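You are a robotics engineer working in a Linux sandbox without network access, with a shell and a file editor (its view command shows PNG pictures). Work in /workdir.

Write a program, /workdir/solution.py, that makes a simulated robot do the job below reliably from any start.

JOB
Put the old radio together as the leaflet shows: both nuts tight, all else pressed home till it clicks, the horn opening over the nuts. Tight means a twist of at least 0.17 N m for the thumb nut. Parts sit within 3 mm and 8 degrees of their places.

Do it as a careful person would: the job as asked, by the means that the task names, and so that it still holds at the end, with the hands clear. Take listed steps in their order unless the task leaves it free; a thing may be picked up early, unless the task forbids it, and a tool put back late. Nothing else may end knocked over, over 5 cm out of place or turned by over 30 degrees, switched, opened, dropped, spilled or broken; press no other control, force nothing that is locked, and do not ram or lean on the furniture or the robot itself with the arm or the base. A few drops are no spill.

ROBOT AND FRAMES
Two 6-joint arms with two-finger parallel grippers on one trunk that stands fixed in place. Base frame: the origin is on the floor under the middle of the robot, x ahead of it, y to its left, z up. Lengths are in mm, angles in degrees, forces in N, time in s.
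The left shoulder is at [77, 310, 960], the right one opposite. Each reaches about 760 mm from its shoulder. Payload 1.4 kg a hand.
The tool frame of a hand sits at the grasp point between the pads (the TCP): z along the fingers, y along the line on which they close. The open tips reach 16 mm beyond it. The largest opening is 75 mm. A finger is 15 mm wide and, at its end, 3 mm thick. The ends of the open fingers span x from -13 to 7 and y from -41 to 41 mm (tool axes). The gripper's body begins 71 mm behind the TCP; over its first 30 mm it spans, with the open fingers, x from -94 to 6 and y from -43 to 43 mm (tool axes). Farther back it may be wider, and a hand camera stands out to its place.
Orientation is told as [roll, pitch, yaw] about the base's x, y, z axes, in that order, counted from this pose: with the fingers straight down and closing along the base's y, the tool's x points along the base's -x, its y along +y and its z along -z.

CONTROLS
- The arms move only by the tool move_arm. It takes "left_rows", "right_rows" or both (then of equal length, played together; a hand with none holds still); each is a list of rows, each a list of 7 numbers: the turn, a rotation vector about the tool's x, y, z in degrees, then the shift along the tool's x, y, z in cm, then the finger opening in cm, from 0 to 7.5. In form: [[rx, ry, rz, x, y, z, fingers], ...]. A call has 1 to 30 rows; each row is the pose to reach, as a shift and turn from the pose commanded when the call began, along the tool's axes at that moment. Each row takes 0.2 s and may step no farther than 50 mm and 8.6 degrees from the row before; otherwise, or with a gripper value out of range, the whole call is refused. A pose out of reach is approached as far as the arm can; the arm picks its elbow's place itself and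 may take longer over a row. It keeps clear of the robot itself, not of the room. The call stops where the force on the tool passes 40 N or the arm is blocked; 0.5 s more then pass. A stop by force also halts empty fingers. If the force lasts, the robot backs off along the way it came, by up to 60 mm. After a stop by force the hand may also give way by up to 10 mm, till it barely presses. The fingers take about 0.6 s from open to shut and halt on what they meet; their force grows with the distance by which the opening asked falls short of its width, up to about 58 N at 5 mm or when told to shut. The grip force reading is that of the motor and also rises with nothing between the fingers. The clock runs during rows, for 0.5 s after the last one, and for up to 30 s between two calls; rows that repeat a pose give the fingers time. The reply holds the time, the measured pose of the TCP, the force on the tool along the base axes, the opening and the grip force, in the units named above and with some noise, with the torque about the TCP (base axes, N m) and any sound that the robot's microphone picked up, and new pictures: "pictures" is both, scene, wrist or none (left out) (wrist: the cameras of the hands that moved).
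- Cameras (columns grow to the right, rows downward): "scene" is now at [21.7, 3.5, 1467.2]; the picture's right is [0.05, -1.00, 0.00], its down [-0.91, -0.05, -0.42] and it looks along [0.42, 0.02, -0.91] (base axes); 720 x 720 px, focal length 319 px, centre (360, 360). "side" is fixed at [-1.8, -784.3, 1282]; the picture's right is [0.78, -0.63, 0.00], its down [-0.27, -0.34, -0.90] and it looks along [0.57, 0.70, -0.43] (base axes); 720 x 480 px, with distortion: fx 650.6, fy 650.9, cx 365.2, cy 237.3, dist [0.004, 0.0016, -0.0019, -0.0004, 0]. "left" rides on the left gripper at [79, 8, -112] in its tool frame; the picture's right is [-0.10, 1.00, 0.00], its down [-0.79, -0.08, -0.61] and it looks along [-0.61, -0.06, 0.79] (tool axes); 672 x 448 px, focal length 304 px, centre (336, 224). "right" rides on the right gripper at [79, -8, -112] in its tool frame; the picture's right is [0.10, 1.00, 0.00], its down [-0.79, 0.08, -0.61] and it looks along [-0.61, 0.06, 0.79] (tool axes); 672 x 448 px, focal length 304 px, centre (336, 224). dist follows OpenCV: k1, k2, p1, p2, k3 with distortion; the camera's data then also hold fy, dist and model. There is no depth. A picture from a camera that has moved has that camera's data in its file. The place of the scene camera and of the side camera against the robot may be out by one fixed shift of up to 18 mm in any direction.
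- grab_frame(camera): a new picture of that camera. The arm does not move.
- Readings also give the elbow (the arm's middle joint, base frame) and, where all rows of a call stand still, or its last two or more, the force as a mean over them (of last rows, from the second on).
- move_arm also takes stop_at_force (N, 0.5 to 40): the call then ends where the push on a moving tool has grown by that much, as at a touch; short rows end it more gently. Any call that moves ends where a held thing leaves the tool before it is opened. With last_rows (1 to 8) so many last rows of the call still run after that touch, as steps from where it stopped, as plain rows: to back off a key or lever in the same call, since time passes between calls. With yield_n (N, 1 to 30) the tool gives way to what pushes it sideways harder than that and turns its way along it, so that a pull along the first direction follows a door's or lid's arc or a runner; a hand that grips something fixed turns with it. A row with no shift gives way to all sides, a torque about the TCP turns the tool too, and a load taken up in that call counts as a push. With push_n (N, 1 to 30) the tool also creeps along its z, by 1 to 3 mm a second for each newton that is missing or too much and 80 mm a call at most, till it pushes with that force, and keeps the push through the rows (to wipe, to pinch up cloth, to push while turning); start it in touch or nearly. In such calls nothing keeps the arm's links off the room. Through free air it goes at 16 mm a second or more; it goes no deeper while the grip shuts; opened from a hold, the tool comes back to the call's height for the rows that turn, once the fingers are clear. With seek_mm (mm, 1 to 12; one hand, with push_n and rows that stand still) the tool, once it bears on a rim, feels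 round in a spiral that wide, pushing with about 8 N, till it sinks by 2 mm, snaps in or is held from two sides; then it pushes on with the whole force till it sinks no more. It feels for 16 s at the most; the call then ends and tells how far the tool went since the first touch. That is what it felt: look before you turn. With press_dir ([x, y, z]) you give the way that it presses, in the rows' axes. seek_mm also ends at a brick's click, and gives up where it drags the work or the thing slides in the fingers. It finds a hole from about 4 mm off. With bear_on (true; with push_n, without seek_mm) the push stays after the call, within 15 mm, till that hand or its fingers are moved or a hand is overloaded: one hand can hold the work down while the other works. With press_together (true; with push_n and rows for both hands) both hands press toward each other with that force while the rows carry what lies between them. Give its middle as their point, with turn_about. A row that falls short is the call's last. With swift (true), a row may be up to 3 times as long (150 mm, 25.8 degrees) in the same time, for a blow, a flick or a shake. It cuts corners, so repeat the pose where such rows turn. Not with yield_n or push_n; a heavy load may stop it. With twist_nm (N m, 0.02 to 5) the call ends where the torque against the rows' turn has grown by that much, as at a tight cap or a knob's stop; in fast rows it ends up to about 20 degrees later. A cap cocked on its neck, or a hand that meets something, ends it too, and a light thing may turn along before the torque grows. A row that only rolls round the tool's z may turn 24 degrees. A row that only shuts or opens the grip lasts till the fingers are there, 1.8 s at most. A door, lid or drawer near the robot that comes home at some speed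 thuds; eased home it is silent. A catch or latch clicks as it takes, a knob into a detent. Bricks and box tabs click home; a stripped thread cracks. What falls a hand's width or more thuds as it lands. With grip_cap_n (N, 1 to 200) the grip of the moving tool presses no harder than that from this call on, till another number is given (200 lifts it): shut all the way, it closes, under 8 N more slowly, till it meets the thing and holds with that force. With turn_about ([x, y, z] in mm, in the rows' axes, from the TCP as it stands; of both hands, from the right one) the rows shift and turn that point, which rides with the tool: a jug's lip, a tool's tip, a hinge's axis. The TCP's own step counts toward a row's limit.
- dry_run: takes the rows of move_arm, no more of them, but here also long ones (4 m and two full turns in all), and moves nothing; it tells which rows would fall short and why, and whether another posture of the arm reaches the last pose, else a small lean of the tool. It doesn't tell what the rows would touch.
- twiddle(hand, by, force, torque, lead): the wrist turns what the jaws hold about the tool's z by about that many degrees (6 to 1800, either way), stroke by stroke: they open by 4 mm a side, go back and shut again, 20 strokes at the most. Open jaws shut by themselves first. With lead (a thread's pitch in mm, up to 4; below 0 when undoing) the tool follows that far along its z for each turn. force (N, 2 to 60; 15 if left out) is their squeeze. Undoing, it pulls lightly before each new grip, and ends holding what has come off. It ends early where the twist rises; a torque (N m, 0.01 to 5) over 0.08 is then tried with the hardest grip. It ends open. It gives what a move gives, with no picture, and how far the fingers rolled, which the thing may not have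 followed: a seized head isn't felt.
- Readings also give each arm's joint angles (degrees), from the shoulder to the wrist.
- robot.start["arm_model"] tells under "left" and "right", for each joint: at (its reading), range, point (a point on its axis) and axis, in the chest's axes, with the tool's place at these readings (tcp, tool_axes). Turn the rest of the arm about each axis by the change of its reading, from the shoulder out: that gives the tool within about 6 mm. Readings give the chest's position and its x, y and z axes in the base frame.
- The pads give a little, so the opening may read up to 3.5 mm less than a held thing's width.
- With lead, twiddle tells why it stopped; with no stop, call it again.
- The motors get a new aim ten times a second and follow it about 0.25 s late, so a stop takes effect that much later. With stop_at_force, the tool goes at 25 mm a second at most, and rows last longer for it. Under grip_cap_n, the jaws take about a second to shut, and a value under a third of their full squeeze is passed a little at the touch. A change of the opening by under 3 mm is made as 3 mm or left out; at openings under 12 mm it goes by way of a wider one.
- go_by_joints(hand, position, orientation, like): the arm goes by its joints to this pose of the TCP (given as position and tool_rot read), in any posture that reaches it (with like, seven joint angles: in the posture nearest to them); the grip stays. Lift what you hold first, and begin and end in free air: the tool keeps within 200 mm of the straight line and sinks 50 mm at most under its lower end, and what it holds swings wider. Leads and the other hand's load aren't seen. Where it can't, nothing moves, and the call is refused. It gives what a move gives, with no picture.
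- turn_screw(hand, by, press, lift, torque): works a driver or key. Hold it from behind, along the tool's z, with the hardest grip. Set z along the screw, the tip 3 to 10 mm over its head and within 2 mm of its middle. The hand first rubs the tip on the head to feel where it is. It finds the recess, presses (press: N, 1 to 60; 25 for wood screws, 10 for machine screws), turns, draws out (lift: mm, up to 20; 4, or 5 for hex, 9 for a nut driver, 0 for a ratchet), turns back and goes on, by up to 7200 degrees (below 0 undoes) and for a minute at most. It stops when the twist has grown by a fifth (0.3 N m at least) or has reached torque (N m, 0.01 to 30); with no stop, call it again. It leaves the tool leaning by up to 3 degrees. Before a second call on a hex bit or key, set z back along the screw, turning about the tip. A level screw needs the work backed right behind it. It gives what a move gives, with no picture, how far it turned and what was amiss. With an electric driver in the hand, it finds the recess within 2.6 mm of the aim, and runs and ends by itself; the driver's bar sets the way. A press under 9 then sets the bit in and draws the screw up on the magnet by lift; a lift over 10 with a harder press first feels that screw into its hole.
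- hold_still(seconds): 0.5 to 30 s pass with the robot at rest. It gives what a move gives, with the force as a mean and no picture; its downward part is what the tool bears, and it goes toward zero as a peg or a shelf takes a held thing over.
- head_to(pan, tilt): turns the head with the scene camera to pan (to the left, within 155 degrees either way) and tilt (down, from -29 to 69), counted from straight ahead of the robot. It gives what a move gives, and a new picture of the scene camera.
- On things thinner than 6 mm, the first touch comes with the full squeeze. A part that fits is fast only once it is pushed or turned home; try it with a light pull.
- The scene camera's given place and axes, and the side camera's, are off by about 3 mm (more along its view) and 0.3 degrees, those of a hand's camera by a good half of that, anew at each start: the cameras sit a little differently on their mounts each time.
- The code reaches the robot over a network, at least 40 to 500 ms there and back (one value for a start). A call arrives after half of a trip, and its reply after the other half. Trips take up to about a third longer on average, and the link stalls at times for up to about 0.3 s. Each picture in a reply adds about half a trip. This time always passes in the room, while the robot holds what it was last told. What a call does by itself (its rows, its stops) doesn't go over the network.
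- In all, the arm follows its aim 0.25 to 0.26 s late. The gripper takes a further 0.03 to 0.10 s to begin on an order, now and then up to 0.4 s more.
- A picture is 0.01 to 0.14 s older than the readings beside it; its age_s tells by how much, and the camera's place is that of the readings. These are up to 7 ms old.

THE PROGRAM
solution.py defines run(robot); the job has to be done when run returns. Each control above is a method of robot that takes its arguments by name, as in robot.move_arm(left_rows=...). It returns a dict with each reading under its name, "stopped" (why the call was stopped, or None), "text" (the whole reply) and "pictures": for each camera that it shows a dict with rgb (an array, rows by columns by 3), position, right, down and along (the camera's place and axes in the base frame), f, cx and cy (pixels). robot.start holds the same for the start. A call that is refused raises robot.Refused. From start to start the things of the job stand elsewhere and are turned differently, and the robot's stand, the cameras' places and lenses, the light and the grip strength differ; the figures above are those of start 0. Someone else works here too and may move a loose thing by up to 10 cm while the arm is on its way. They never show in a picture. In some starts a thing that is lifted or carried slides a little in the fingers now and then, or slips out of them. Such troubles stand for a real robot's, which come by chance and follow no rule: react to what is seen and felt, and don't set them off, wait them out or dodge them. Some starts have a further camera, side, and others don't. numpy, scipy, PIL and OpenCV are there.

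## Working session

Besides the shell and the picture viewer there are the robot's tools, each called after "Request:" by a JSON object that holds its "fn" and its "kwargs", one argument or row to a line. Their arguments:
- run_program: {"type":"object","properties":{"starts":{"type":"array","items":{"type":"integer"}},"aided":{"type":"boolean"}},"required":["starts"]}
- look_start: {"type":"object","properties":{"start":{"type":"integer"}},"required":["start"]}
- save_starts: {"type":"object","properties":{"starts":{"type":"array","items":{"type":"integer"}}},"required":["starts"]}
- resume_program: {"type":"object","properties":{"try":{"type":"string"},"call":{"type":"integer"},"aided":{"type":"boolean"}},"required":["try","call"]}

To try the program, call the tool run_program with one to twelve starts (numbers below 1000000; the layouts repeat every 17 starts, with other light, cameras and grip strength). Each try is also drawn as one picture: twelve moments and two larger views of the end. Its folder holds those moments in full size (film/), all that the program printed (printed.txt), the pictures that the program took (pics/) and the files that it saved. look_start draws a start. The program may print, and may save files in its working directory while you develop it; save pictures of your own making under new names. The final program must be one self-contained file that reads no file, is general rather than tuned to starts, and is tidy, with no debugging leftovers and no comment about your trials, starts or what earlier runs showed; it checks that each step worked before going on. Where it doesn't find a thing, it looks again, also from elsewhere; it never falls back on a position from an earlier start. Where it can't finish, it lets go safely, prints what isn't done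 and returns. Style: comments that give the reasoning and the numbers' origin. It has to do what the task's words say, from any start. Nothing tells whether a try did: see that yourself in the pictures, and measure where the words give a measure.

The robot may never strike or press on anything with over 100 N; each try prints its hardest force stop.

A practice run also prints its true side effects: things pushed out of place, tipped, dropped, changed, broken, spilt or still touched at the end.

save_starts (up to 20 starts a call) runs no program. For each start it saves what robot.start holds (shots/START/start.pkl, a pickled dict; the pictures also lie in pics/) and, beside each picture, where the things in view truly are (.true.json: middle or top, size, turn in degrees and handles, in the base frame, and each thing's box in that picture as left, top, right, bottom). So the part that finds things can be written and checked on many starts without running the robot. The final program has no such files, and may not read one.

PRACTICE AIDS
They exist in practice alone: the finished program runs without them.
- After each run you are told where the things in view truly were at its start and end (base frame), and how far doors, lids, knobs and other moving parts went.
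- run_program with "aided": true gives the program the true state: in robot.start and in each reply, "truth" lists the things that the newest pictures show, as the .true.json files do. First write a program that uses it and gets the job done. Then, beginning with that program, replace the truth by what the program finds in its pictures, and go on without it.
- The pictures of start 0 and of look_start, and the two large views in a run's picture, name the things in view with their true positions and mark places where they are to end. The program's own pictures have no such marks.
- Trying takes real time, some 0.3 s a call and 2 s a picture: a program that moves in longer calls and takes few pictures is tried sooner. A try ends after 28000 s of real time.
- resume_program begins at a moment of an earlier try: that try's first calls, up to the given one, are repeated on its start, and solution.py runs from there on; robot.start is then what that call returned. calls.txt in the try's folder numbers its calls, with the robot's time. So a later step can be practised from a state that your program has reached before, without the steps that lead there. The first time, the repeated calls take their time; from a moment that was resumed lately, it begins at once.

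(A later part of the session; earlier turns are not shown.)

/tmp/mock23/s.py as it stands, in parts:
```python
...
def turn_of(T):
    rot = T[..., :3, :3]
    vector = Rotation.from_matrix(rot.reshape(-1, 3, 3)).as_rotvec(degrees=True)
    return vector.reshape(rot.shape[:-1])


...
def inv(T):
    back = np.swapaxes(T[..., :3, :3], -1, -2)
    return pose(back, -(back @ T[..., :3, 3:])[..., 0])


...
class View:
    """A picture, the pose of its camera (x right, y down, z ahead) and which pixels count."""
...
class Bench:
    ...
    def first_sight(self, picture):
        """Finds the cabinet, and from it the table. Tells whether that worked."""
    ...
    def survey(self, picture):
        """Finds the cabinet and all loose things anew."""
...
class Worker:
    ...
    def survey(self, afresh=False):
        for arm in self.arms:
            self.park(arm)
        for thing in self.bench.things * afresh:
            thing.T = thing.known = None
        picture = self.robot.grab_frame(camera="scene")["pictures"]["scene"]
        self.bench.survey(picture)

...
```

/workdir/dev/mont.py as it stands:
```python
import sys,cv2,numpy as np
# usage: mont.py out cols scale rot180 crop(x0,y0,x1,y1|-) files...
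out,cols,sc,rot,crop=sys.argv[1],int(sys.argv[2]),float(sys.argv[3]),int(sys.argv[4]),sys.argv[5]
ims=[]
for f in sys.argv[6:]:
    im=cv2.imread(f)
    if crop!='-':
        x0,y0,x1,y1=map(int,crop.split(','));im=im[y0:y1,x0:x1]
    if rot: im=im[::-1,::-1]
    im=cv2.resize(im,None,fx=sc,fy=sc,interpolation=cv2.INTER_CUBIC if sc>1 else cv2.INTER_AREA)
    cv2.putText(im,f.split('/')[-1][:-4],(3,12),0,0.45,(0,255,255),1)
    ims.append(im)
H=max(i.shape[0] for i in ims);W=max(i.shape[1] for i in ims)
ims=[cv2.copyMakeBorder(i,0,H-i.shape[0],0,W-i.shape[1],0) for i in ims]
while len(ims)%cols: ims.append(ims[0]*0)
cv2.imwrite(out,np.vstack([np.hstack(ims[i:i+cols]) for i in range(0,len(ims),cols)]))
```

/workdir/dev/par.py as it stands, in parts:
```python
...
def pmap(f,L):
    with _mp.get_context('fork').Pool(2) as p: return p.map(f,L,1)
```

```bash
cd /workdir; cat > dev/t52.py <<'E'
"""cabinet tracking by the head camera through whole tries: t52.py 'runs/030_*'"""
import os;os.environ['OMP_NUM_THREADS']='1';os.environ['OPENBLAS_NUM_THREADS']='1'
exec(open('/workdir/dev/lib.py').read());from par import pmap
import json
np.set_printoptions(precision=1)
def pic(f): return dict(json.load(open(f[:-3]+'json')),rgb=cv2.imread(f)[:,:,::-1].copy())
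def one(d):
    F=sorted(glob.glob(d+'/pics/*_scene.png'),key=lambda f:int(os.path.basename(f).split('_')[0]))
    F=[f for f in F if int(os.path.basename(f).split('_')[0])>0]
    b=Bench();assert b.first_sight(pic(F[0]));c0=b.cabinet;s=d+'\n'
    b.find_things=lambda *a:None;b.find_strays=lambda v:[]
    fit=View.fit;R=[]
    def spy(self,*a,**k):
        r=fit(self,*a,**k);R.append(r);return r
    View.fit=spy
    for f in F[1:]:
        b.survey(pic(f));T,found,_=R[-1]
        s+='  %s %.2f %s %.1f%s\n'%(os.path.basename(f)[:-10],found,(T-c0)[:2,3],turn_of(T@inv(c0))[2],' TAKEN' if b.cabinet is T else '')
    View.fit=fit
    return s
for s in pmap(one,sorted(glob.glob(sys.argv[1]))): print(s,end='')
E
python dev/t52.py 'runs/030_start104'
```

```text
runs/030_start104
  045 0.82 [ 0. -0.] 0.0
  074 0.81 [0.1 0. ] 0.0
  304 0.80 [0.2 0.2] -0.0
  526 0.81 [0.1 0.2] 0.1
  560 0.78 [0.1 0.2] 0.1
  585 0.75 [0.  0.2] 0.1
  615 0.74 [0.1 0.2] 0.1
  660 0.73 [0.1 0.2] 0.1
  706 0.71 [0.1 0.2] 0.1
  758 0.69 [0.1 0.2] 0.2
  801 0.67 [0.  0.2] 0.1
  887 0.66 [-1.3 -0.8] -0.5
  915 0.65 [-1.3 -0.8] -0.5
  938 0.65 [-1.3 -0.8] -0.5
  957 0.65 [-1.3 -0.8] -0.5
  1079 0.65 [-1.2 -0.8] -0.5
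  1118 0.66 [-1.2 -0.8] -0.5
  1146 0.66 [-1.2 -0.8] -0.5
  1200 0.66 [-1.2 -0.8] -0.5
  1204 0.66 [-1.2 -0.8] -0.5
  1224 0.65 [-1.2 -0.8] -0.5
  1252 0.67 [-1.2 -0.8] -0.5
```

```bash
cd /workdir; P=runs/030_start104/pics; python dev/mont.py /tmp/a.png 4 1.6 1 200,40,460,260 $(for n in 961 966 968 970 973 1011 1063 1069 1084 1088 1090 1092 1095 1150 1157 1159; do ls $P/${n}_[lr]*.png; done)
```

```text
(no output)
```

View /tmp/a.png

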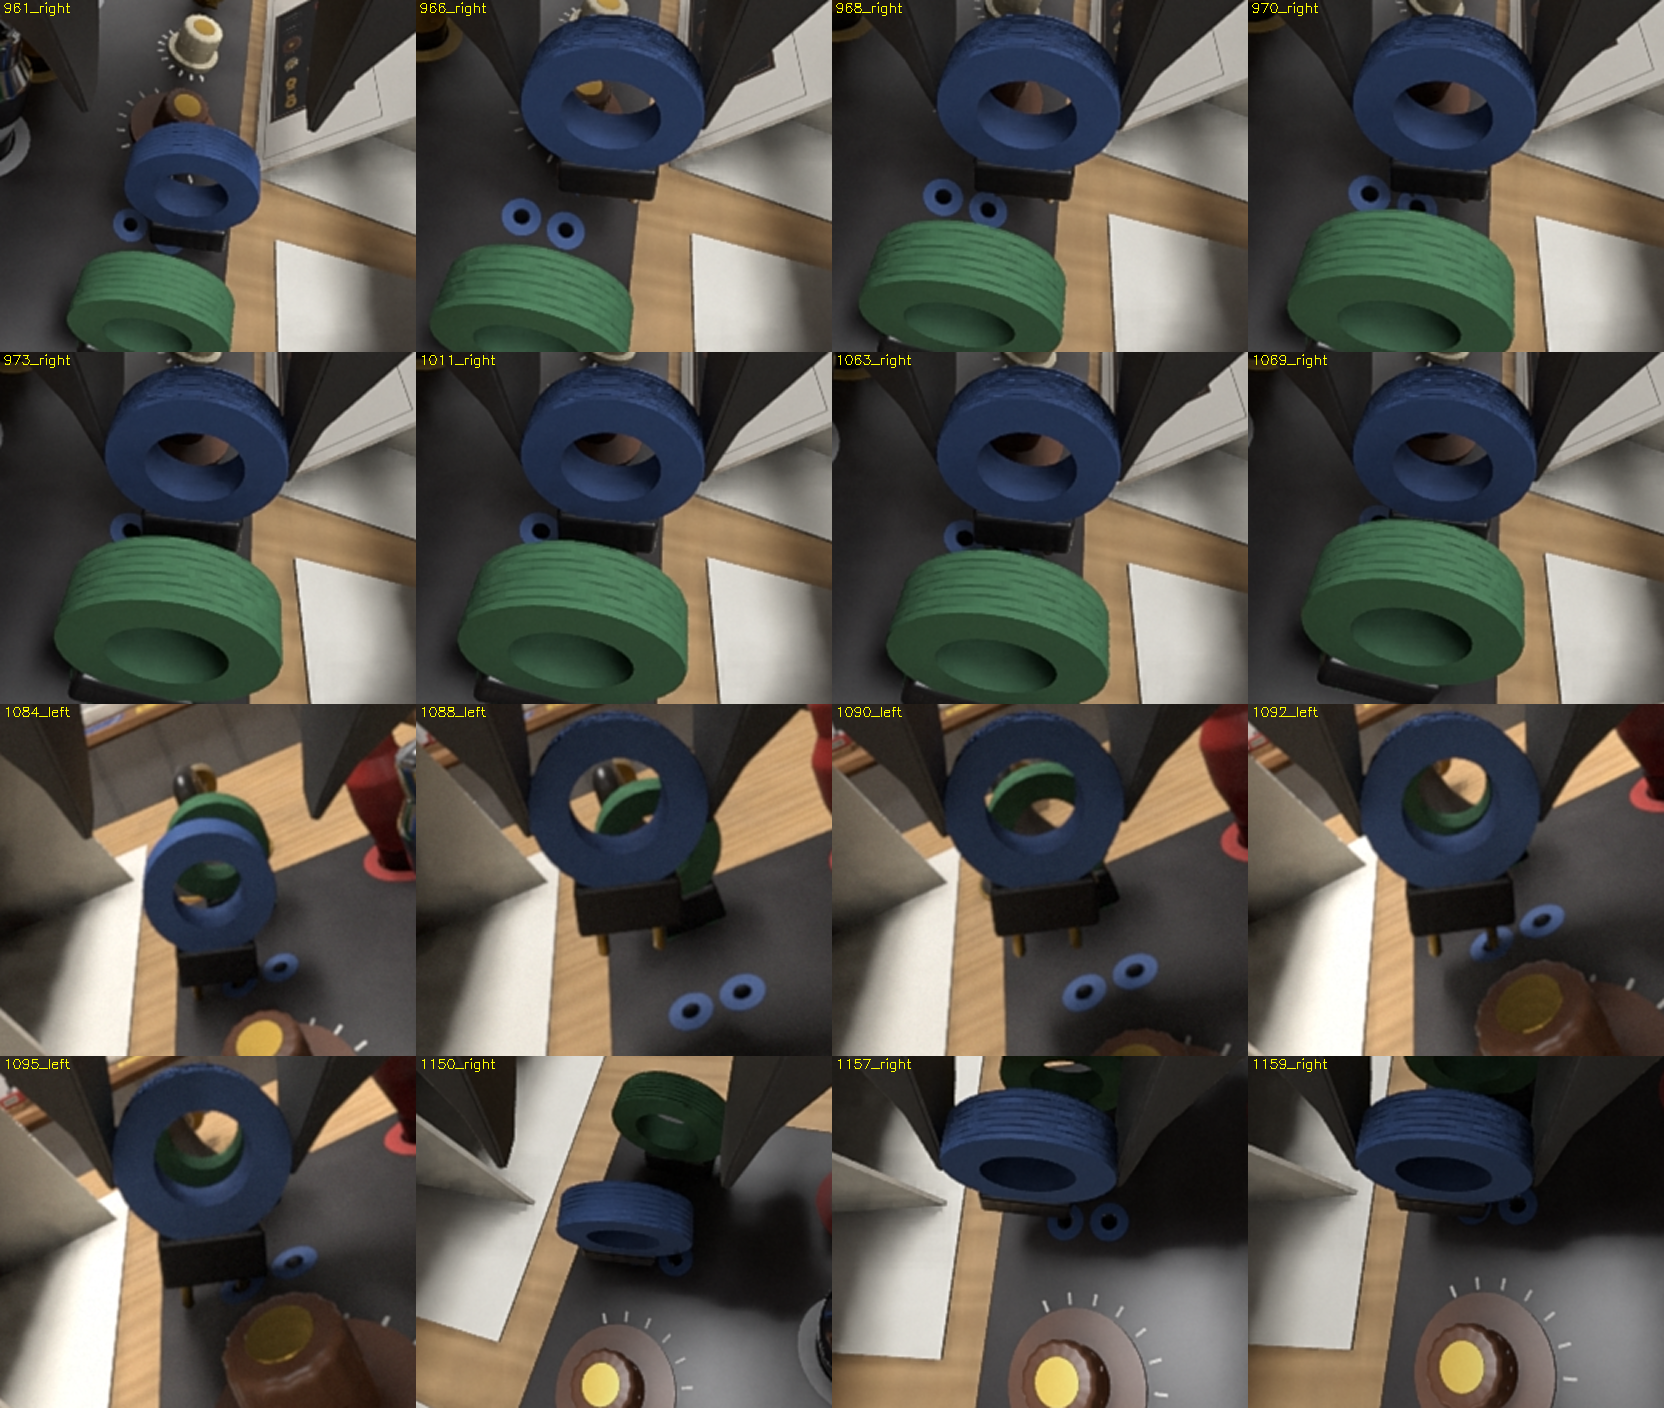

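```bash
cd /workdir; ls runs/030_start103/pics/*.png | sed 's#.*/##;s/.png//' | sort -n | tail -42 | tr '\n' ' '; echo; ls runs/030_start101/pics/*.png | sed 's#.*/##;s/.png//' | sort -n | awk -F_ '$1>640' | tr '\n' ' '; echo; for n in $(ls runs/030_start103/pics/*left.json | sed 's#.*/##' | sort -n | tail -3); do cat runs/030_start103/pics/$n; echo; done
```

```text
637_scene 639_left 641_left 646_left 648_left 653_left 655_left 660_left 663_left 665_left 667_left 670_left 673_left 675_left 678_left 680_left 682_left 685_left 687_left 689_left 692_left 694_left 696_left 699_left 701_left 703_left 705_left 707_left 711_left 713_left 716_left 728_scene 730_right 732_right 736_right 739_left 741_left 743_left 745_left 747_left 750_left 752_left 
647_scene 649_left 651_left 655_left 657_left 659_left 662_left 675_scene 677_left 679_left 684_left 686_left 691_left 693_left 698_left 701_left 703_left 706_left 709_left 711_left 713_left 716_left 718_left 721_left 723_left 726_left 728_left 731_left 733_left 736_left 738_left 741_left 743_left 746_left 748_left 751_left 754_left 757_left 759_left 762_left 764_left 767_left 769_left 772_left 774_left 776_left 779_left 781_left 784_left 786_left 789_left 791_left 794_left 796_left 800_left 802_left 805_left 808_left 811_left 817_scene 819_left 821_left 825_left 828_left 830_left 833_left 850_left 852_left 854_left 856_left 859_left 861_left 865_left 879_scene 881_right 883_right 888_right 891_left 893_left 895_left 897_left 899_left 902_left 904_left 
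{"position": [283.4, -191.2, 1016.3], "right": [-0.2805, 0.8736, -0.3977], "down": [0.1999, 0.4585, 0.866], "along": [0.9388, 0.1634, -0.3033], "f": 304.4, "cx": 336.0, "cy": 224.0, "age_s": 0.025}
{"position": [283.5, -191.4, 1016.4], "right": [-0.2805, 0.8733, -0.3983], "down": [0.1995, 0.459, 0.8658], "along": [0.9389, 0.1634, -0.3029], "f": 304.4, "cx": 336.0, "cy": 224.0, "age_s": 0.029}
{"position": [387.7, 80.6, 1003.7], "right": [0.8407, 0.5043, 0.1971], "down": [-0.0102, -0.3492, 0.937], "along": [0.5414, -0.7897, -0.2884], "f": 304.4, "cx": 336.0, "cy": 224.0, "age_s": 0.026}
```

```bash
cd /workdir; P=runs/030_start103/pics; Q=runs/030_start101/pics; python dev/mont.py /tmp/a.png 4 0.6 1 - $(for n in 660 667 675 689 711 716 732 736 747 752; do ls $P/${n}_[lr]*.png; done; for n in 698 706 709 796 828 833 861 865; do ls $Q/${n}_[lr]*.png; done)
```

```text
(no output)
```

View /tmp/a.png

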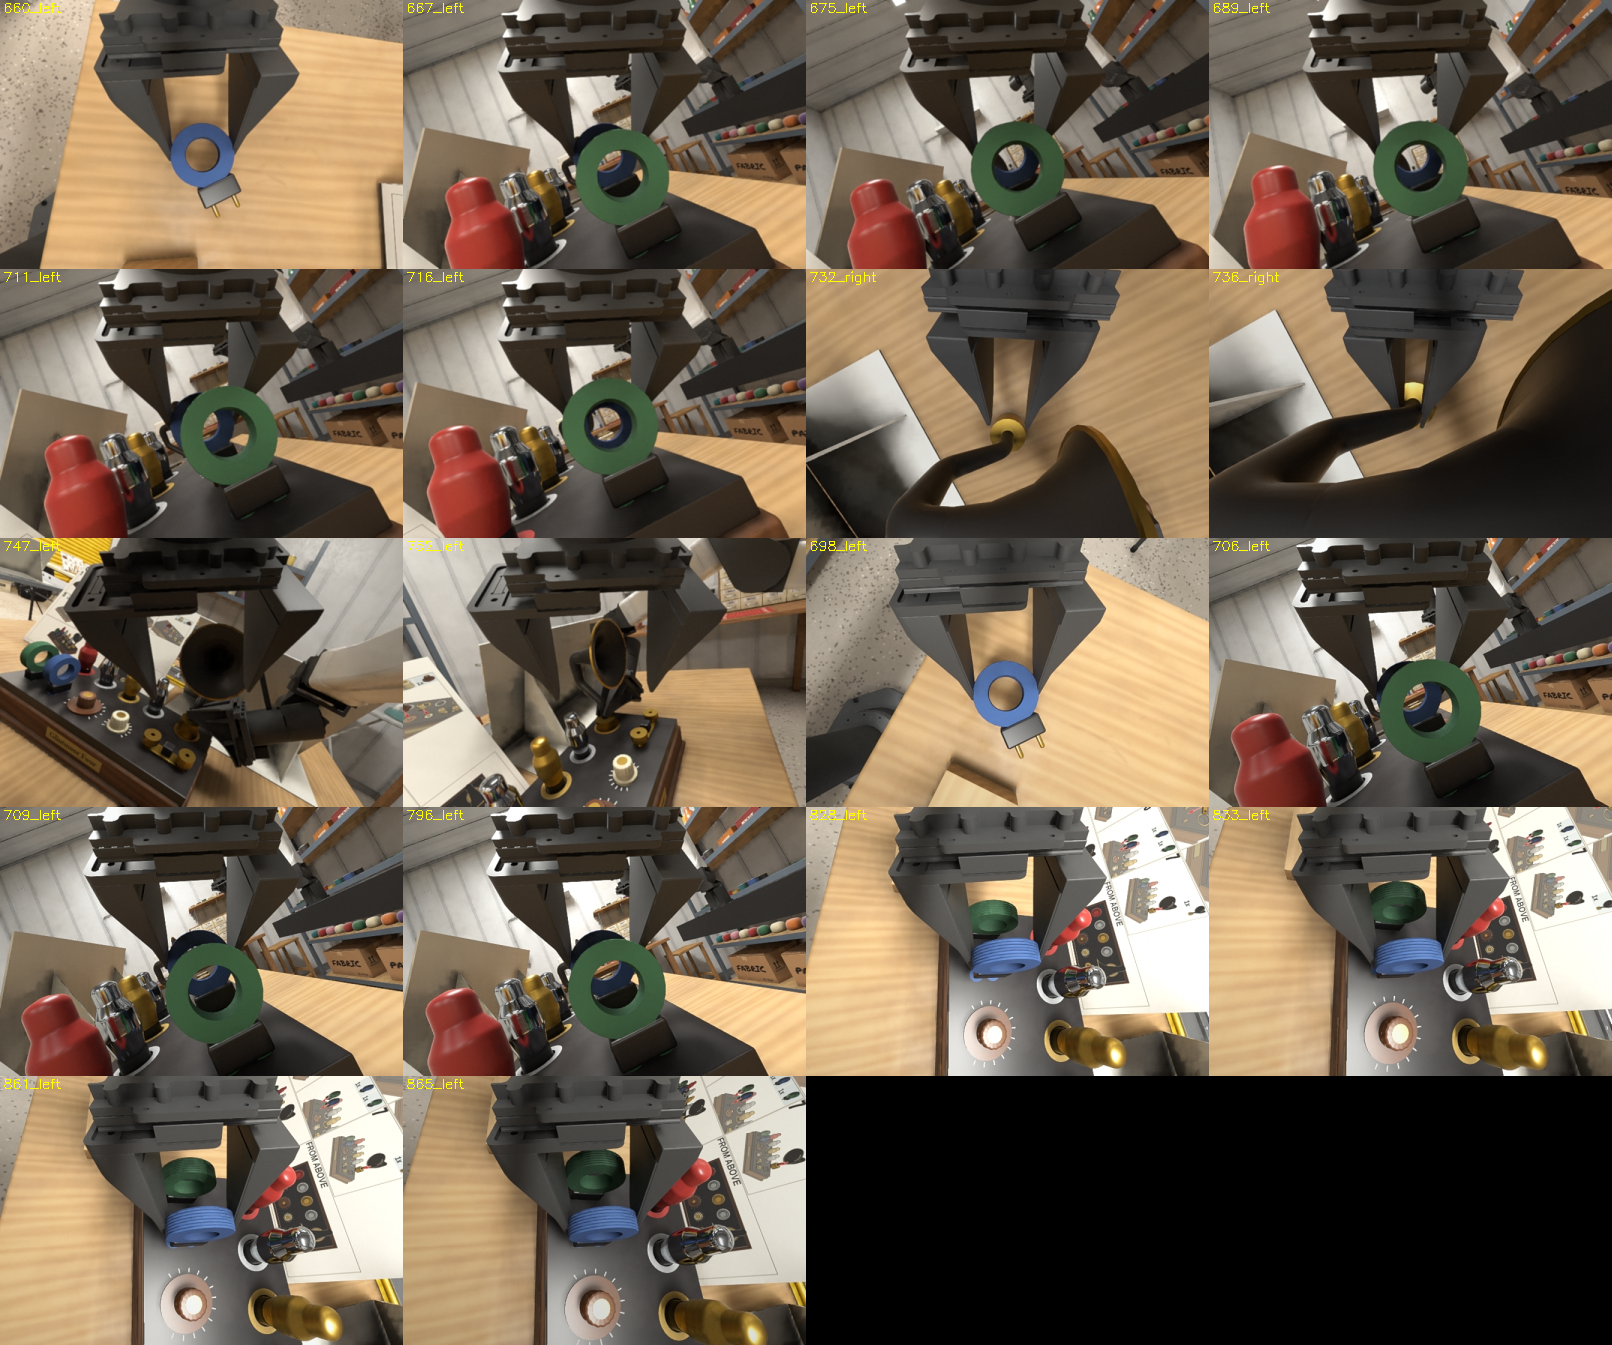

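```bash
cd /workdir && cp -r src src_030 && wc -l src/* && cat src/f_plan.py
```

```text
   291 src/a_geometry.py
   219 src/b_models.py
   285 src/c_vision.py
   313 src/d_arm.py
   516 src/e_bench.py
   393 src/f_plan.py
   716 src/g_work.py
   143 src/z_debug.py
  2876 total


# ---------------------------------------------------------------------------------------------
# Planning: which hand takes a part how, whether it has to be laid down on the way, and by which
# route the arm goes. Costs are in no unit; laying a part down and taking it again counts 5.
# ---------------------------------------------------------------------------------------------

# The fingers open this much wider than the part, come from this far back along their own line,
# and a part is lifted or lowered straight by this much.
ROOM, STAND_OFF, LIFT = 14, 55, 35
# To let go of a part that sits in its place, less will do.
RELEASE = 6
# The parts click at 11 to 25 N. The horn does so only within 2 degrees of upright, which at its
# top is 5 mm, a sixth of TIPPY.
PUSH, TIPPY = 21, 30

# One carry of a thing: by which arm and grip, from where to where, and whether that is its seat.
Move = namedtuple("Move", "thing arm grip start end final")


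def keep_sound_grips(kind):
    """Drops the grips in which, or on the way to which, the hand meets the part elsewhere."""
    def room(gaps, off):
        centres = carry(kind.grips @ shift(off), hand_at(gaps))
        near = kind.shape.quick_distance(centres.reshape(-1, 3)).reshape(centres.shape[:2])
        return (near - HAND_BALLS[:, 3]).min(1)

    sound = room(kind.widths + 1, 0 * X) > -0.6
    if kind in (GREEN_COIL, BLUE_COIL):
        # A coil's ring stands out beyond its base, so a hand that is a little off would catch it.
        sound &= np.minimum(room(kind.widths + 5, 3 * X), room(kind.widths + 5, -3 * X)) > -0.6
    for back in range(0, STAND_OFF, 9):
        sound &= room(kind.widths + ROOM, -back * Z) > 2.5
    kind.grips, kind.widths, kind.costs = kind.grips[sound], kind.widths[sound], kind.costs[sound]


for _kind in set(PARTS):
    keep_sound_grips(_kind)


def squared(kind, T):
    """The same pose of a round part, spun so that its y axis is level if it lies."""
    if not kind.round or abs(T[2, 2]) > 0.9:
        return T
    return T @ turn(Z, np.degrees(np.arctan2(T[2, 1], T[2, 0])))


def tipping(arm, T, tools):
    """How far the hand's command strays sideways for a push on the horn, weighed by its height.

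    The wrist's stiffness is known to a sixth, and that much of this goes into tipping the horn.
    """
    wound = arm.wound(arm.joints(tools), PUSH * unit(T[:3, 3] - tools[..., :3, 3]))
    astray = np.linalg.norm((arm.tool(wound) - tools)[..., :2, 3], axis=-1)
    return astray * (tools - T)[..., 2, 3] / 150


def reach_cost(arm, tools, back=STAND_OFF):
    """How hard it is for the arm to be at these poses, above them and back from them."""
    q = np.array([arm.joints(T)
                  for T in (tools, shift(LIFT * Z) @ tools, tools @ shift(-back * Z))])
    slack = arm.slack(q).min(0)
    # How many mm the arm could still stretch: near its full length a degree is worth very little.
    spare = 2 * UPPER_ARM * (1 - np.cos(np.radians(q[..., 2].min(0) - STRETCHED) / 2))
    costs = 2.5 * np.exp(-np.maximum(slack, 0) / 6) + 3 * np.exp(-spare / 10)
    return np.where(slack > 0, costs, np.inf)


def room_cost(bench, arm, thing, tools, widths, room, back, table_grace):
    """How near the hand comes to other things at these poses and on its way there and back."""
    stages = [(tools @ shift(-way * Z), widths + room, way / 8)
              for way in back * np.r_[0, 0.2, 0.5, 1]]
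    stages += [(shift(way * Z) @ tools, widths, way / 8) for way in (0, LIFT / 2, LIFT)]
    near = np.min([bench.clearance(*arm.balls(arm.joints(T), gap), thing, table_grace) - spare
                   for T, gap, spare in stages], 0)
    return np.where(near > 1, 8 / np.maximum(near, 1), np.inf)


def table_grips(kind, T, level):
    """The spins and grips by which a part that lies like T can be taken, with their costs."""
    spins, grips = grid(range(len(kind.spins)), range(len(kind.grips))).astype(int).T
    tools = T @ kind.spins[spins] @ kind.grips[grips]
    some = tools[:, 2, 2] < 0.2
    spins, grips, tools = spins[some], grips[some], tools[some]
    heights = carry(tools, hand_at(kind.widths[grips] + ROOM))[..., 2] - HAND_BALLS[:, 3] - level
    height, camera = heights.min(1), carry(tools, (79, 0, -112))[:, 2] - level
    # Pads that close aslant shove the part, and a camera near the table sees depths badly.
    costs = (np.minimum((tools[:, 2, 1] / 0.2) ** 2, 2.5) + np.maximum(90 - camera, 0) / 40
             + 4 / np.maximum(height, 1) + kind.costs[grips])
    return spins[height > 0], grips[height > 0], costs[height > 0]


class Stop:
    """A pose at which a part is taken or left, and for each hand and grip the best way to."""

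    def __init__(self, T, grip_count):
        self.T, self.checked = T, False
        self.costs, self.spins = np.full((2, grip_count), np.inf), np.zeros((2, grip_count), int)

    def note(self, hand, spins, grips, costs):
        self.costs[hand] = np.inf
        order = np.argsort(-costs)
        self.costs[hand, grips[order]], self.spins[hand, grips[order]] = costs[order], spins[order]


class Planner:
    def __init__(self, bench, arms):
        self.bench, self.arms, self.random = bench, arms, np.random.default_rng(0)

    def weigh(self, arm, thing, T, spins, grips, costs, room=ROOM, back=STAND_OFF):
        tools = T @ thing.kind.spins[spins] @ thing.kind.grips[grips]
        costs = costs + reach_cost(arm, tools, back)
        some = np.isfinite(costs)
        if some.any():
            widths, table_grace = thing.kind.widths[grips[some]], 30 * (room == ROOM)
            costs[some] += room_cost(self.bench, arm, thing, tools[some], widths, room, back,
                                     table_grace)
        return costs

    def on_table(self, thing, T):
        kind = thing.kind
        stop = Stop(squared(kind, T), len(kind.grips))
        # If it seems to lie in the table, it is the table's height that is out.
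        level = min(self.bench.level(carry(T, kind.shape.middle)),
                    carry(T, kind.shape.points)[:, 2].min())
        spins, grips, costs = table_grips(kind, stop.T, level)
        for hand, arm in enumerate(self.arms):
            stop.note(hand, spins, grips, self.weigh(arm, thing, stop.T, spins, grips, costs))
        stop.checked = True
        return stop

    def at_seat(self, thing, T, seated=False):
        kind = thing.kind
        room, back = (ROOM, STAND_OFF) if seated or kind is HORN else (RELEASE, 30)
        stop = Stop(T, len(kind.grips))
        spins, grips = grid(range(len(kind.spins)), range(len(kind.grips))).astype(int).T
        # The camera has to see the panel from above.
        camera = T @ kind.spins[spins] @ kind.grips[grips] @ self.arms[0].mount
        height = camera[:, 2, 3] - self.bench.cabinet[2, 3]
        base = kind.costs[grips] + np.where(height > 15, np.maximum(70 - height, 0) / 30, np.inf)
        if kind is not HORN:
            # The picture ends 36 degrees from its middle, and the socket should lie well in it.
            _, down, along = carry(inv(camera), T[:3, 3]).T
            base += np.maximum(np.degrees(np.arctan2(np.abs(down), along)) - 26, 0) / 3
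            # Nor should the parts that are in place already hide it.
            marks = np.c_[T[:2, 3] + grid((-9, 9), (-9, 9)), [self.bench.cabinet[2, 3] + 17] * 4]
            some = np.isfinite(base)
            base[some] += 6 * self.bench.hidden(marks, camera[some, :3, 3] + 10 * Z, thing).mean(1)
        if kind in (RED_VALVE, SILVER_VALVE, GOLD_VALVE):
            # From above a valve's bulb hides its base, and all the more if it is held by its tip.
            steep = np.maximum(30 - angle(camera[:, :3, 3] - T[:3, 3], Z), 0)
            base += steep / 8 + (4 + steep / 2) * (kind.grips[grips, 2, 3] > 65)
        for hand, arm in enumerate(self.arms):
            if kind is NUT:
                costs = self.weigh(arm, thing, T, spins, grips, base, RELEASE, 0)
                costs = stroke_costs(costs.reshape(len(kind.spins), -1)).ravel()
                # A hand that leans far sweeps low over the panel as it turns, and feels badly.
                costs += np.maximum(angle(kind.grips[grips, :3, 2], -Z) - 22, 0) / 3
            else:
                costs = self.weigh(arm, thing, T, spins, grips, base, room, back)
                # The joints need room to wind up for the push, and the less of that the better.
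                some = np.isfinite(costs)
                tools = T @ kind.spins[spins[some]] @ kind.grips[grips[some]]
                q, thrust, gently = arm.joints(tools), -Z, np.full(len(tools), kind is LINK)
                if kind is HORN:
                    # A grip that would tip it can still set it in, for another to press it home.
                    thrust, tips = unit(T[:3, 3] - tools[:, :3, 3]), tipping(arm, T, tools)
                    gently = (tips > TIPPY) & (not seated)
                    costs[some] += np.where(gently, 7, tips / 6)
                wound = arm.wound(q, np.where(gently, 6, PUSH)[:, None] * thrust)
                # At 20 degrees a wrist joint counts as blocked.
                most = np.abs(wound - q).max(1)
                costs[some] += (most / 20 + np.maximum(most - 15, 0) / 2
                                + np.maximum(-arm.slack(wound), 0))
            stop.note(hand, spins, grips, costs)
        return stop

    def spare_places(self, thing, rests, away_from=None):
        """Stops on the free table, weighed by reach alone as yet."""
        bench, kind, stops = self.bench, thing.kind, []
        spots = grid(range(250, int(bench.wall), 40), range(-560, 561, 40), [bench.table])
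        spots = spots[bench.inland(spots) > 45]
        if away_from:
            apart = np.linalg.norm(spots - away_from.middle, axis=1)
            spots = spots[apart > 110 + kind.shape.radius]
        for rest in rests:
            poses = (shift(spots)[:, None] @ kind.lying((0, 0, 0), 20, [rest])).reshape(-1, 4, 4)
            poses = poses @ inv(rest) @ squared(kind, rest)
            outline = kind.shape.sparse[::len(kind.shape.sparse) // 40 + 1]
            room = bench.clearance(carry(poses, outline), 0, thing, table_grace=99)
            poses, room = poses[room > 16], room[room > 16]
            spins, grips, base = table_grips(kind, squared(kind, rest), 0)
            least = np.full(len(kind.grips), np.inf)
            np.minimum.at(least, grips, base)
            spins, grips, base = [a[base < least[grips] + 0.3] for a in (spins, grips, base)]
            tools = poses[:, None] @ (kind.spins[spins] @ kind.grips[grips])
            new = [Stop(T, len(kind.grips)) for T in poses]
            # What slips from the fingers near the table's rim goes over it; what stands tall tips.
            risk = (30 / room + np.maximum(130 - bench.inland(poses[:, :3, 3]), 0) / 40
                    + max(carry(rest, kind.shape.middle)[2] - 60, 0) / 8)
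            for hand, arm in enumerate(self.arms):
                costs = base + reach_cost(arm, tools) + risk[:, None]
                for stop, row in zip(new, costs):
                    stop.note(hand, spins, grips, row)
            stops += new
        return stops

    def best_move(self, thing, costs, first, last, final):
        """The move from one stop to another by the hand and grip that cost least; or None."""
        if costs.min() == np.inf:
            return None
        hand, grip = np.unravel_index(costs.argmin(), costs.shape)
        start, end = [stop.T @ thing.kind.spins[stop.spins[hand, grip]] for stop in (first, last)]
        TRACE("plan", thing, hand, grip, costs.min(), first.costs[hand, grip], last.costs[hand, grip], final)
        return Move(thing, self.arms[hand], grip, start, end, final)

    def resting_place(self, arm):
        """Poses of part and tool to lay the held part down as it sits in the fingers; or None."""
        thing = copy.copy(arm.held)
        thing.kind = kind = copy.copy(thing.kind)
        kind.grips, kind.widths = inv(arm.grip)[None], np.array([arm.opening])
        kind.costs = np.zeros(1)
        hand, at = self.arms.index(arm), arm.part[:3, 3]

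        def cost(stop):
            return stop.costs[hand, 0] + np.linalg.norm(stop.T[:3, 3] - at) / 150

        rests = kind.rests[:kind.usual if thing.lost is None else None]
        stops = sorted(self.spare_places(thing, rests), key=cost)
        stop = min([self.on_table(thing, stop.T) for stop in stops[:30]], key=cost, default=None)
        if stop is None or cost(stop) == np.inf:
            return None
        end = stop.T @ kind.spins[stop.spins[hand, 0]]
        return end, end @ kind.grips[0]

    def next_move(self, thing, shunned, away_from=None):
        """The first move of the cheapest way to the thing's seat, or None.

        shunned:   an extra cost for each hand and grip, for those that went wrong before.
        away_from: another thing; this one is then only to be moved out of that one's way.
        """
        kind, seat = thing.kind, self.bench.cabinet @ SEATS[self.bench.things.index(thing)]
        first, last = self.on_table(thing, thing.T), self.at_seat(thing, seat)
        take, fit = first.costs + shunned, last.costs + shunned
        best, target = take + fit + (np.inf if away_from else 0), last
        stops, tipped = [], []
        if 9 < best.min() and take.min() < np.inf:
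            # What has fallen over may have to lie on its side once more before it is right again.
            tilt = angle(thing.T[:3, 2], Z) * (kind.rests[0][2, 2] > 0.99)
            fallen = thing.lost is not None or tilt > 25
            stops = self.spare_places(thing, kind.rests[:None if fallen else kind.usual], away_from)
            # Near the table a hand turns a low part by some 80 degrees at the most. So it may be
            # set down askew, as nearly upright as can be, to topple on from there.
            askew = [kind.posed(turn(X, left)) for left in tilt - np.arange(40, 91, 10) if left > 0]
            tipped = self.spare_places(thing, askew, away_from)
        if stops or tipped:
            hopes = np.r_[[np.nan] * len(stops),
                          [15 + angle(stop.T[:3, 2], Z) / 3 for stop in tipped]]
            stops, firm = stops + tipped, np.isnan(hopes)
            costs = np.array([stop.costs for stop in stops])
            for _ in range(200):
                # What it costs from each spare place on, directly or by way of one more.
                direct = np.where(firm, (costs + fit).min((1, 2)), hopes)
                onward = 5 + (costs + direct[:, None, None]).min(0)
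                rest = np.where(firm, np.minimum(direct, (costs + onward).min((1, 2))), hopes)
                total = take + 5 + costs + rest[:, None, None]
                k = total.min((1, 2)).argmin()
                if total[k].min() >= best.min():
                    break
                used = [k]
                if rest[k] < direct[k]:
                    hand, grip = np.unravel_index((costs[k] + onward).argmin(), onward.shape)
                    used.append((costs[:, hand, grip] + direct).argmin())
                if all(stops[i].checked for i in used):
                    best, target = total[k], stops[k]
                    break
                for i in used:
                    if not stops[i].checked:
                        stops[i] = self.on_table(thing, stops[i].T)
                        costs[i] = np.maximum(costs[i], stops[i].costs)
        return self.best_move(thing, best, first, target, target is last)

    def seated_move(self, thing, shunned):
        """The best grip on a part that is in its place but has yet to be turned or pressed home."""
        stop = self.at_seat(thing, self.bench.cabinet @ thing.place, True)
        return self.best_move(thing, stop.costs + 2 * shunned, stop, stop, True)

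    def hindrances(self, thing):
        """The neighbours without which the thing would be much easier to take, the worst first."""
        def cost_without(others):
            poses = [(other.T, other.known) for other in others]
            for other in others:
                other.T = other.known = None
            cost = self.on_table(thing, thing.T).costs.min()
            for other, (T, known) in zip(others, poses):
                other.T, other.known = T, known
            return cost

        others = [other for other in self.bench.neighbours(thing, 90) if other.kind is not HOLDER]
        now, costs = cost_without([]), {other: cost_without([other]) for other in others}
        helpful = sorted([other for other in others if costs[other] < now - 5], key=costs.get)
        # It may take more than one to free it.
        return helpful or (others if now == np.inf and cost_without(others) < now else [])

    def other(self, arm):
        return self.arms[arm is self.arms[0]]

    def apart(self, arm, centres, radii):
        """The least room that each set of balls has from the other arm and its load."""
        other = self.other(arm)
        if other.away:
            return np.full(centres.shape[:-2], np.inf)
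        balls, sizes = other.balls(other.q, other.opening)
        room = cdist(centres.reshape(-1, 3), balls[sizes > 8]) - sizes[sizes > 8]
        room = room.min(1)
        if other.held:
            points = carry(inv(other.part), centres.reshape(-1, 3))
            room = np.minimum(room, other.held.kind.shape.quick_distance(points))
        return (room.reshape(centres.shape[:-1]) - radii).min(-1)

    def route(self, arm, goal, spare=0):
        """Joint angles on a clear way to `goal`: the straight one, bent as little as needs be."""
        share = (1 - np.cos(np.linspace(0, np.pi, 36))) / 2
        way = arm.q + share[:, None] * (goal - arm.q)
        waves = np.sin(np.pi * np.outer(share, (1, 2, 3))) / (1, 2, 4)

        def placed(q):
            centres, radii = arm.balls(q, arm.gap, arm.held is not None)
            return centres, np.minimum(self.bench.clearance(centres, radii + spare, arm.held),
                                       self.apart(arm, centres, radii + 10))

        def shortfall(q):
            """By how many mm of room, and degrees of the joints' ranges, these poses fall short."""
            centres, room = placed(q)
            # Near its ends the way need not be freer than they are.
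            wanted = np.min([there + 0.12 * np.linalg.norm(centres - end, axis=-1).max(-1)
                             for end, there in zip(*ends)], 0)
            tight = min(arm.slack(arm.q), arm.slack(goal), 2) - arm.slack(q)
            return np.maximum(np.minimum(wanted, 24) - 2 - room, 0) + np.maximum(tight, 0)

        def lowered(way):
            """The same way, but only as high as it must be; None if that is not clear."""
            tools = arm.tool(way)
            trials, (first, last) = np.repeat(tools[None], 30, 0), tools[[0, -1], 2, 3]
            trials[..., 2, 3] = min(first, last) + 10 * np.arange(30)[:, None]
            needs = trials[shortfall(arm.joints(trials)).argmin(0), 0, 2, 3]
            # The arm cuts corners by up to 15 mm, so it rises that much sooner and sinks later.
            needs = (needs * (cdist(tools[:, :2, 3], tools[:, :2, 3]) < 15)).max(1)
            tools[:, 2, 3] = arch(share, np.r_[first, needs[1:-1], last])
            way = arm.paced(arm.joints(tools), 0.2)
            return way if shortfall(way).max() < 3 else None

        ends = placed(way[[0, -1]])
        # What slips from the fingers should not fall far.
        if arm.held and (low := lowered(way)) is not None:
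            return low
        bend, worst = np.zeros((3, 6)), shortfall(way).max()
        for attempt in range(25):
            if worst == 0:
                break
            bends = bend + self.random.normal(0, 1, (16, 3, 6)) * (4, 5, 5, 6, 6, 8)
            if attempt == 0:
                # Drawing back the shoulder and raising the forearm lifts the hand.
                bends[:], raises = 0, (0, -6, -14, -26)
                bends[:, 0, 1:4] = grid(raises, raises) @ [[1, 0, 0.5], [0, 1, -0.5]]
            short = shortfall(way + waves @ bends).max(1)
            k = np.argmin(short + 0.01 * np.abs(bends).sum((1, 2)))
            if short[k] < worst:
                bend, worst = bends[k], short[k]
        if worst > 6:
            raise Setback("no clear way for the arm")
        low = lowered(way + waves @ bend) if arm.held else None
        return way + waves @ bend if low is None else low


def arch(places, heights):
    """The heights of a string drawn tight over these ones."""
    a, b, at = np.ix_(*[range(len(places))] * 3)
    shares = (places[at] - places[a]) / np.maximum(places[b] - places[a], 1e-9)
    chords = heights[a] + shares * (heights[b] - heights[a])
    return np.where((a <= at) & (at <= b), chords, 0).max((0, 1))


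def stroke_costs(costs):
    """For a nut the costs by spin and grip go by how far the hand can then turn it clockwise."""
    free, run = np.isfinite(costs), np.zeros(costs.shape)
    worst, going = np.where(free, costs, 0), free
    for steps in range(1, 13):
        going = going & np.roll(free, steps, 0)
        run += going
        worst = np.where(going, np.maximum(worst, np.roll(costs, steps, 0)), worst)
    # Spins are 15 degrees apart, the nut's flats 45.
    return np.where(run >= 3, 0.3 * worst + 6 / np.maximum(run // 3, 1), np.inf)
```

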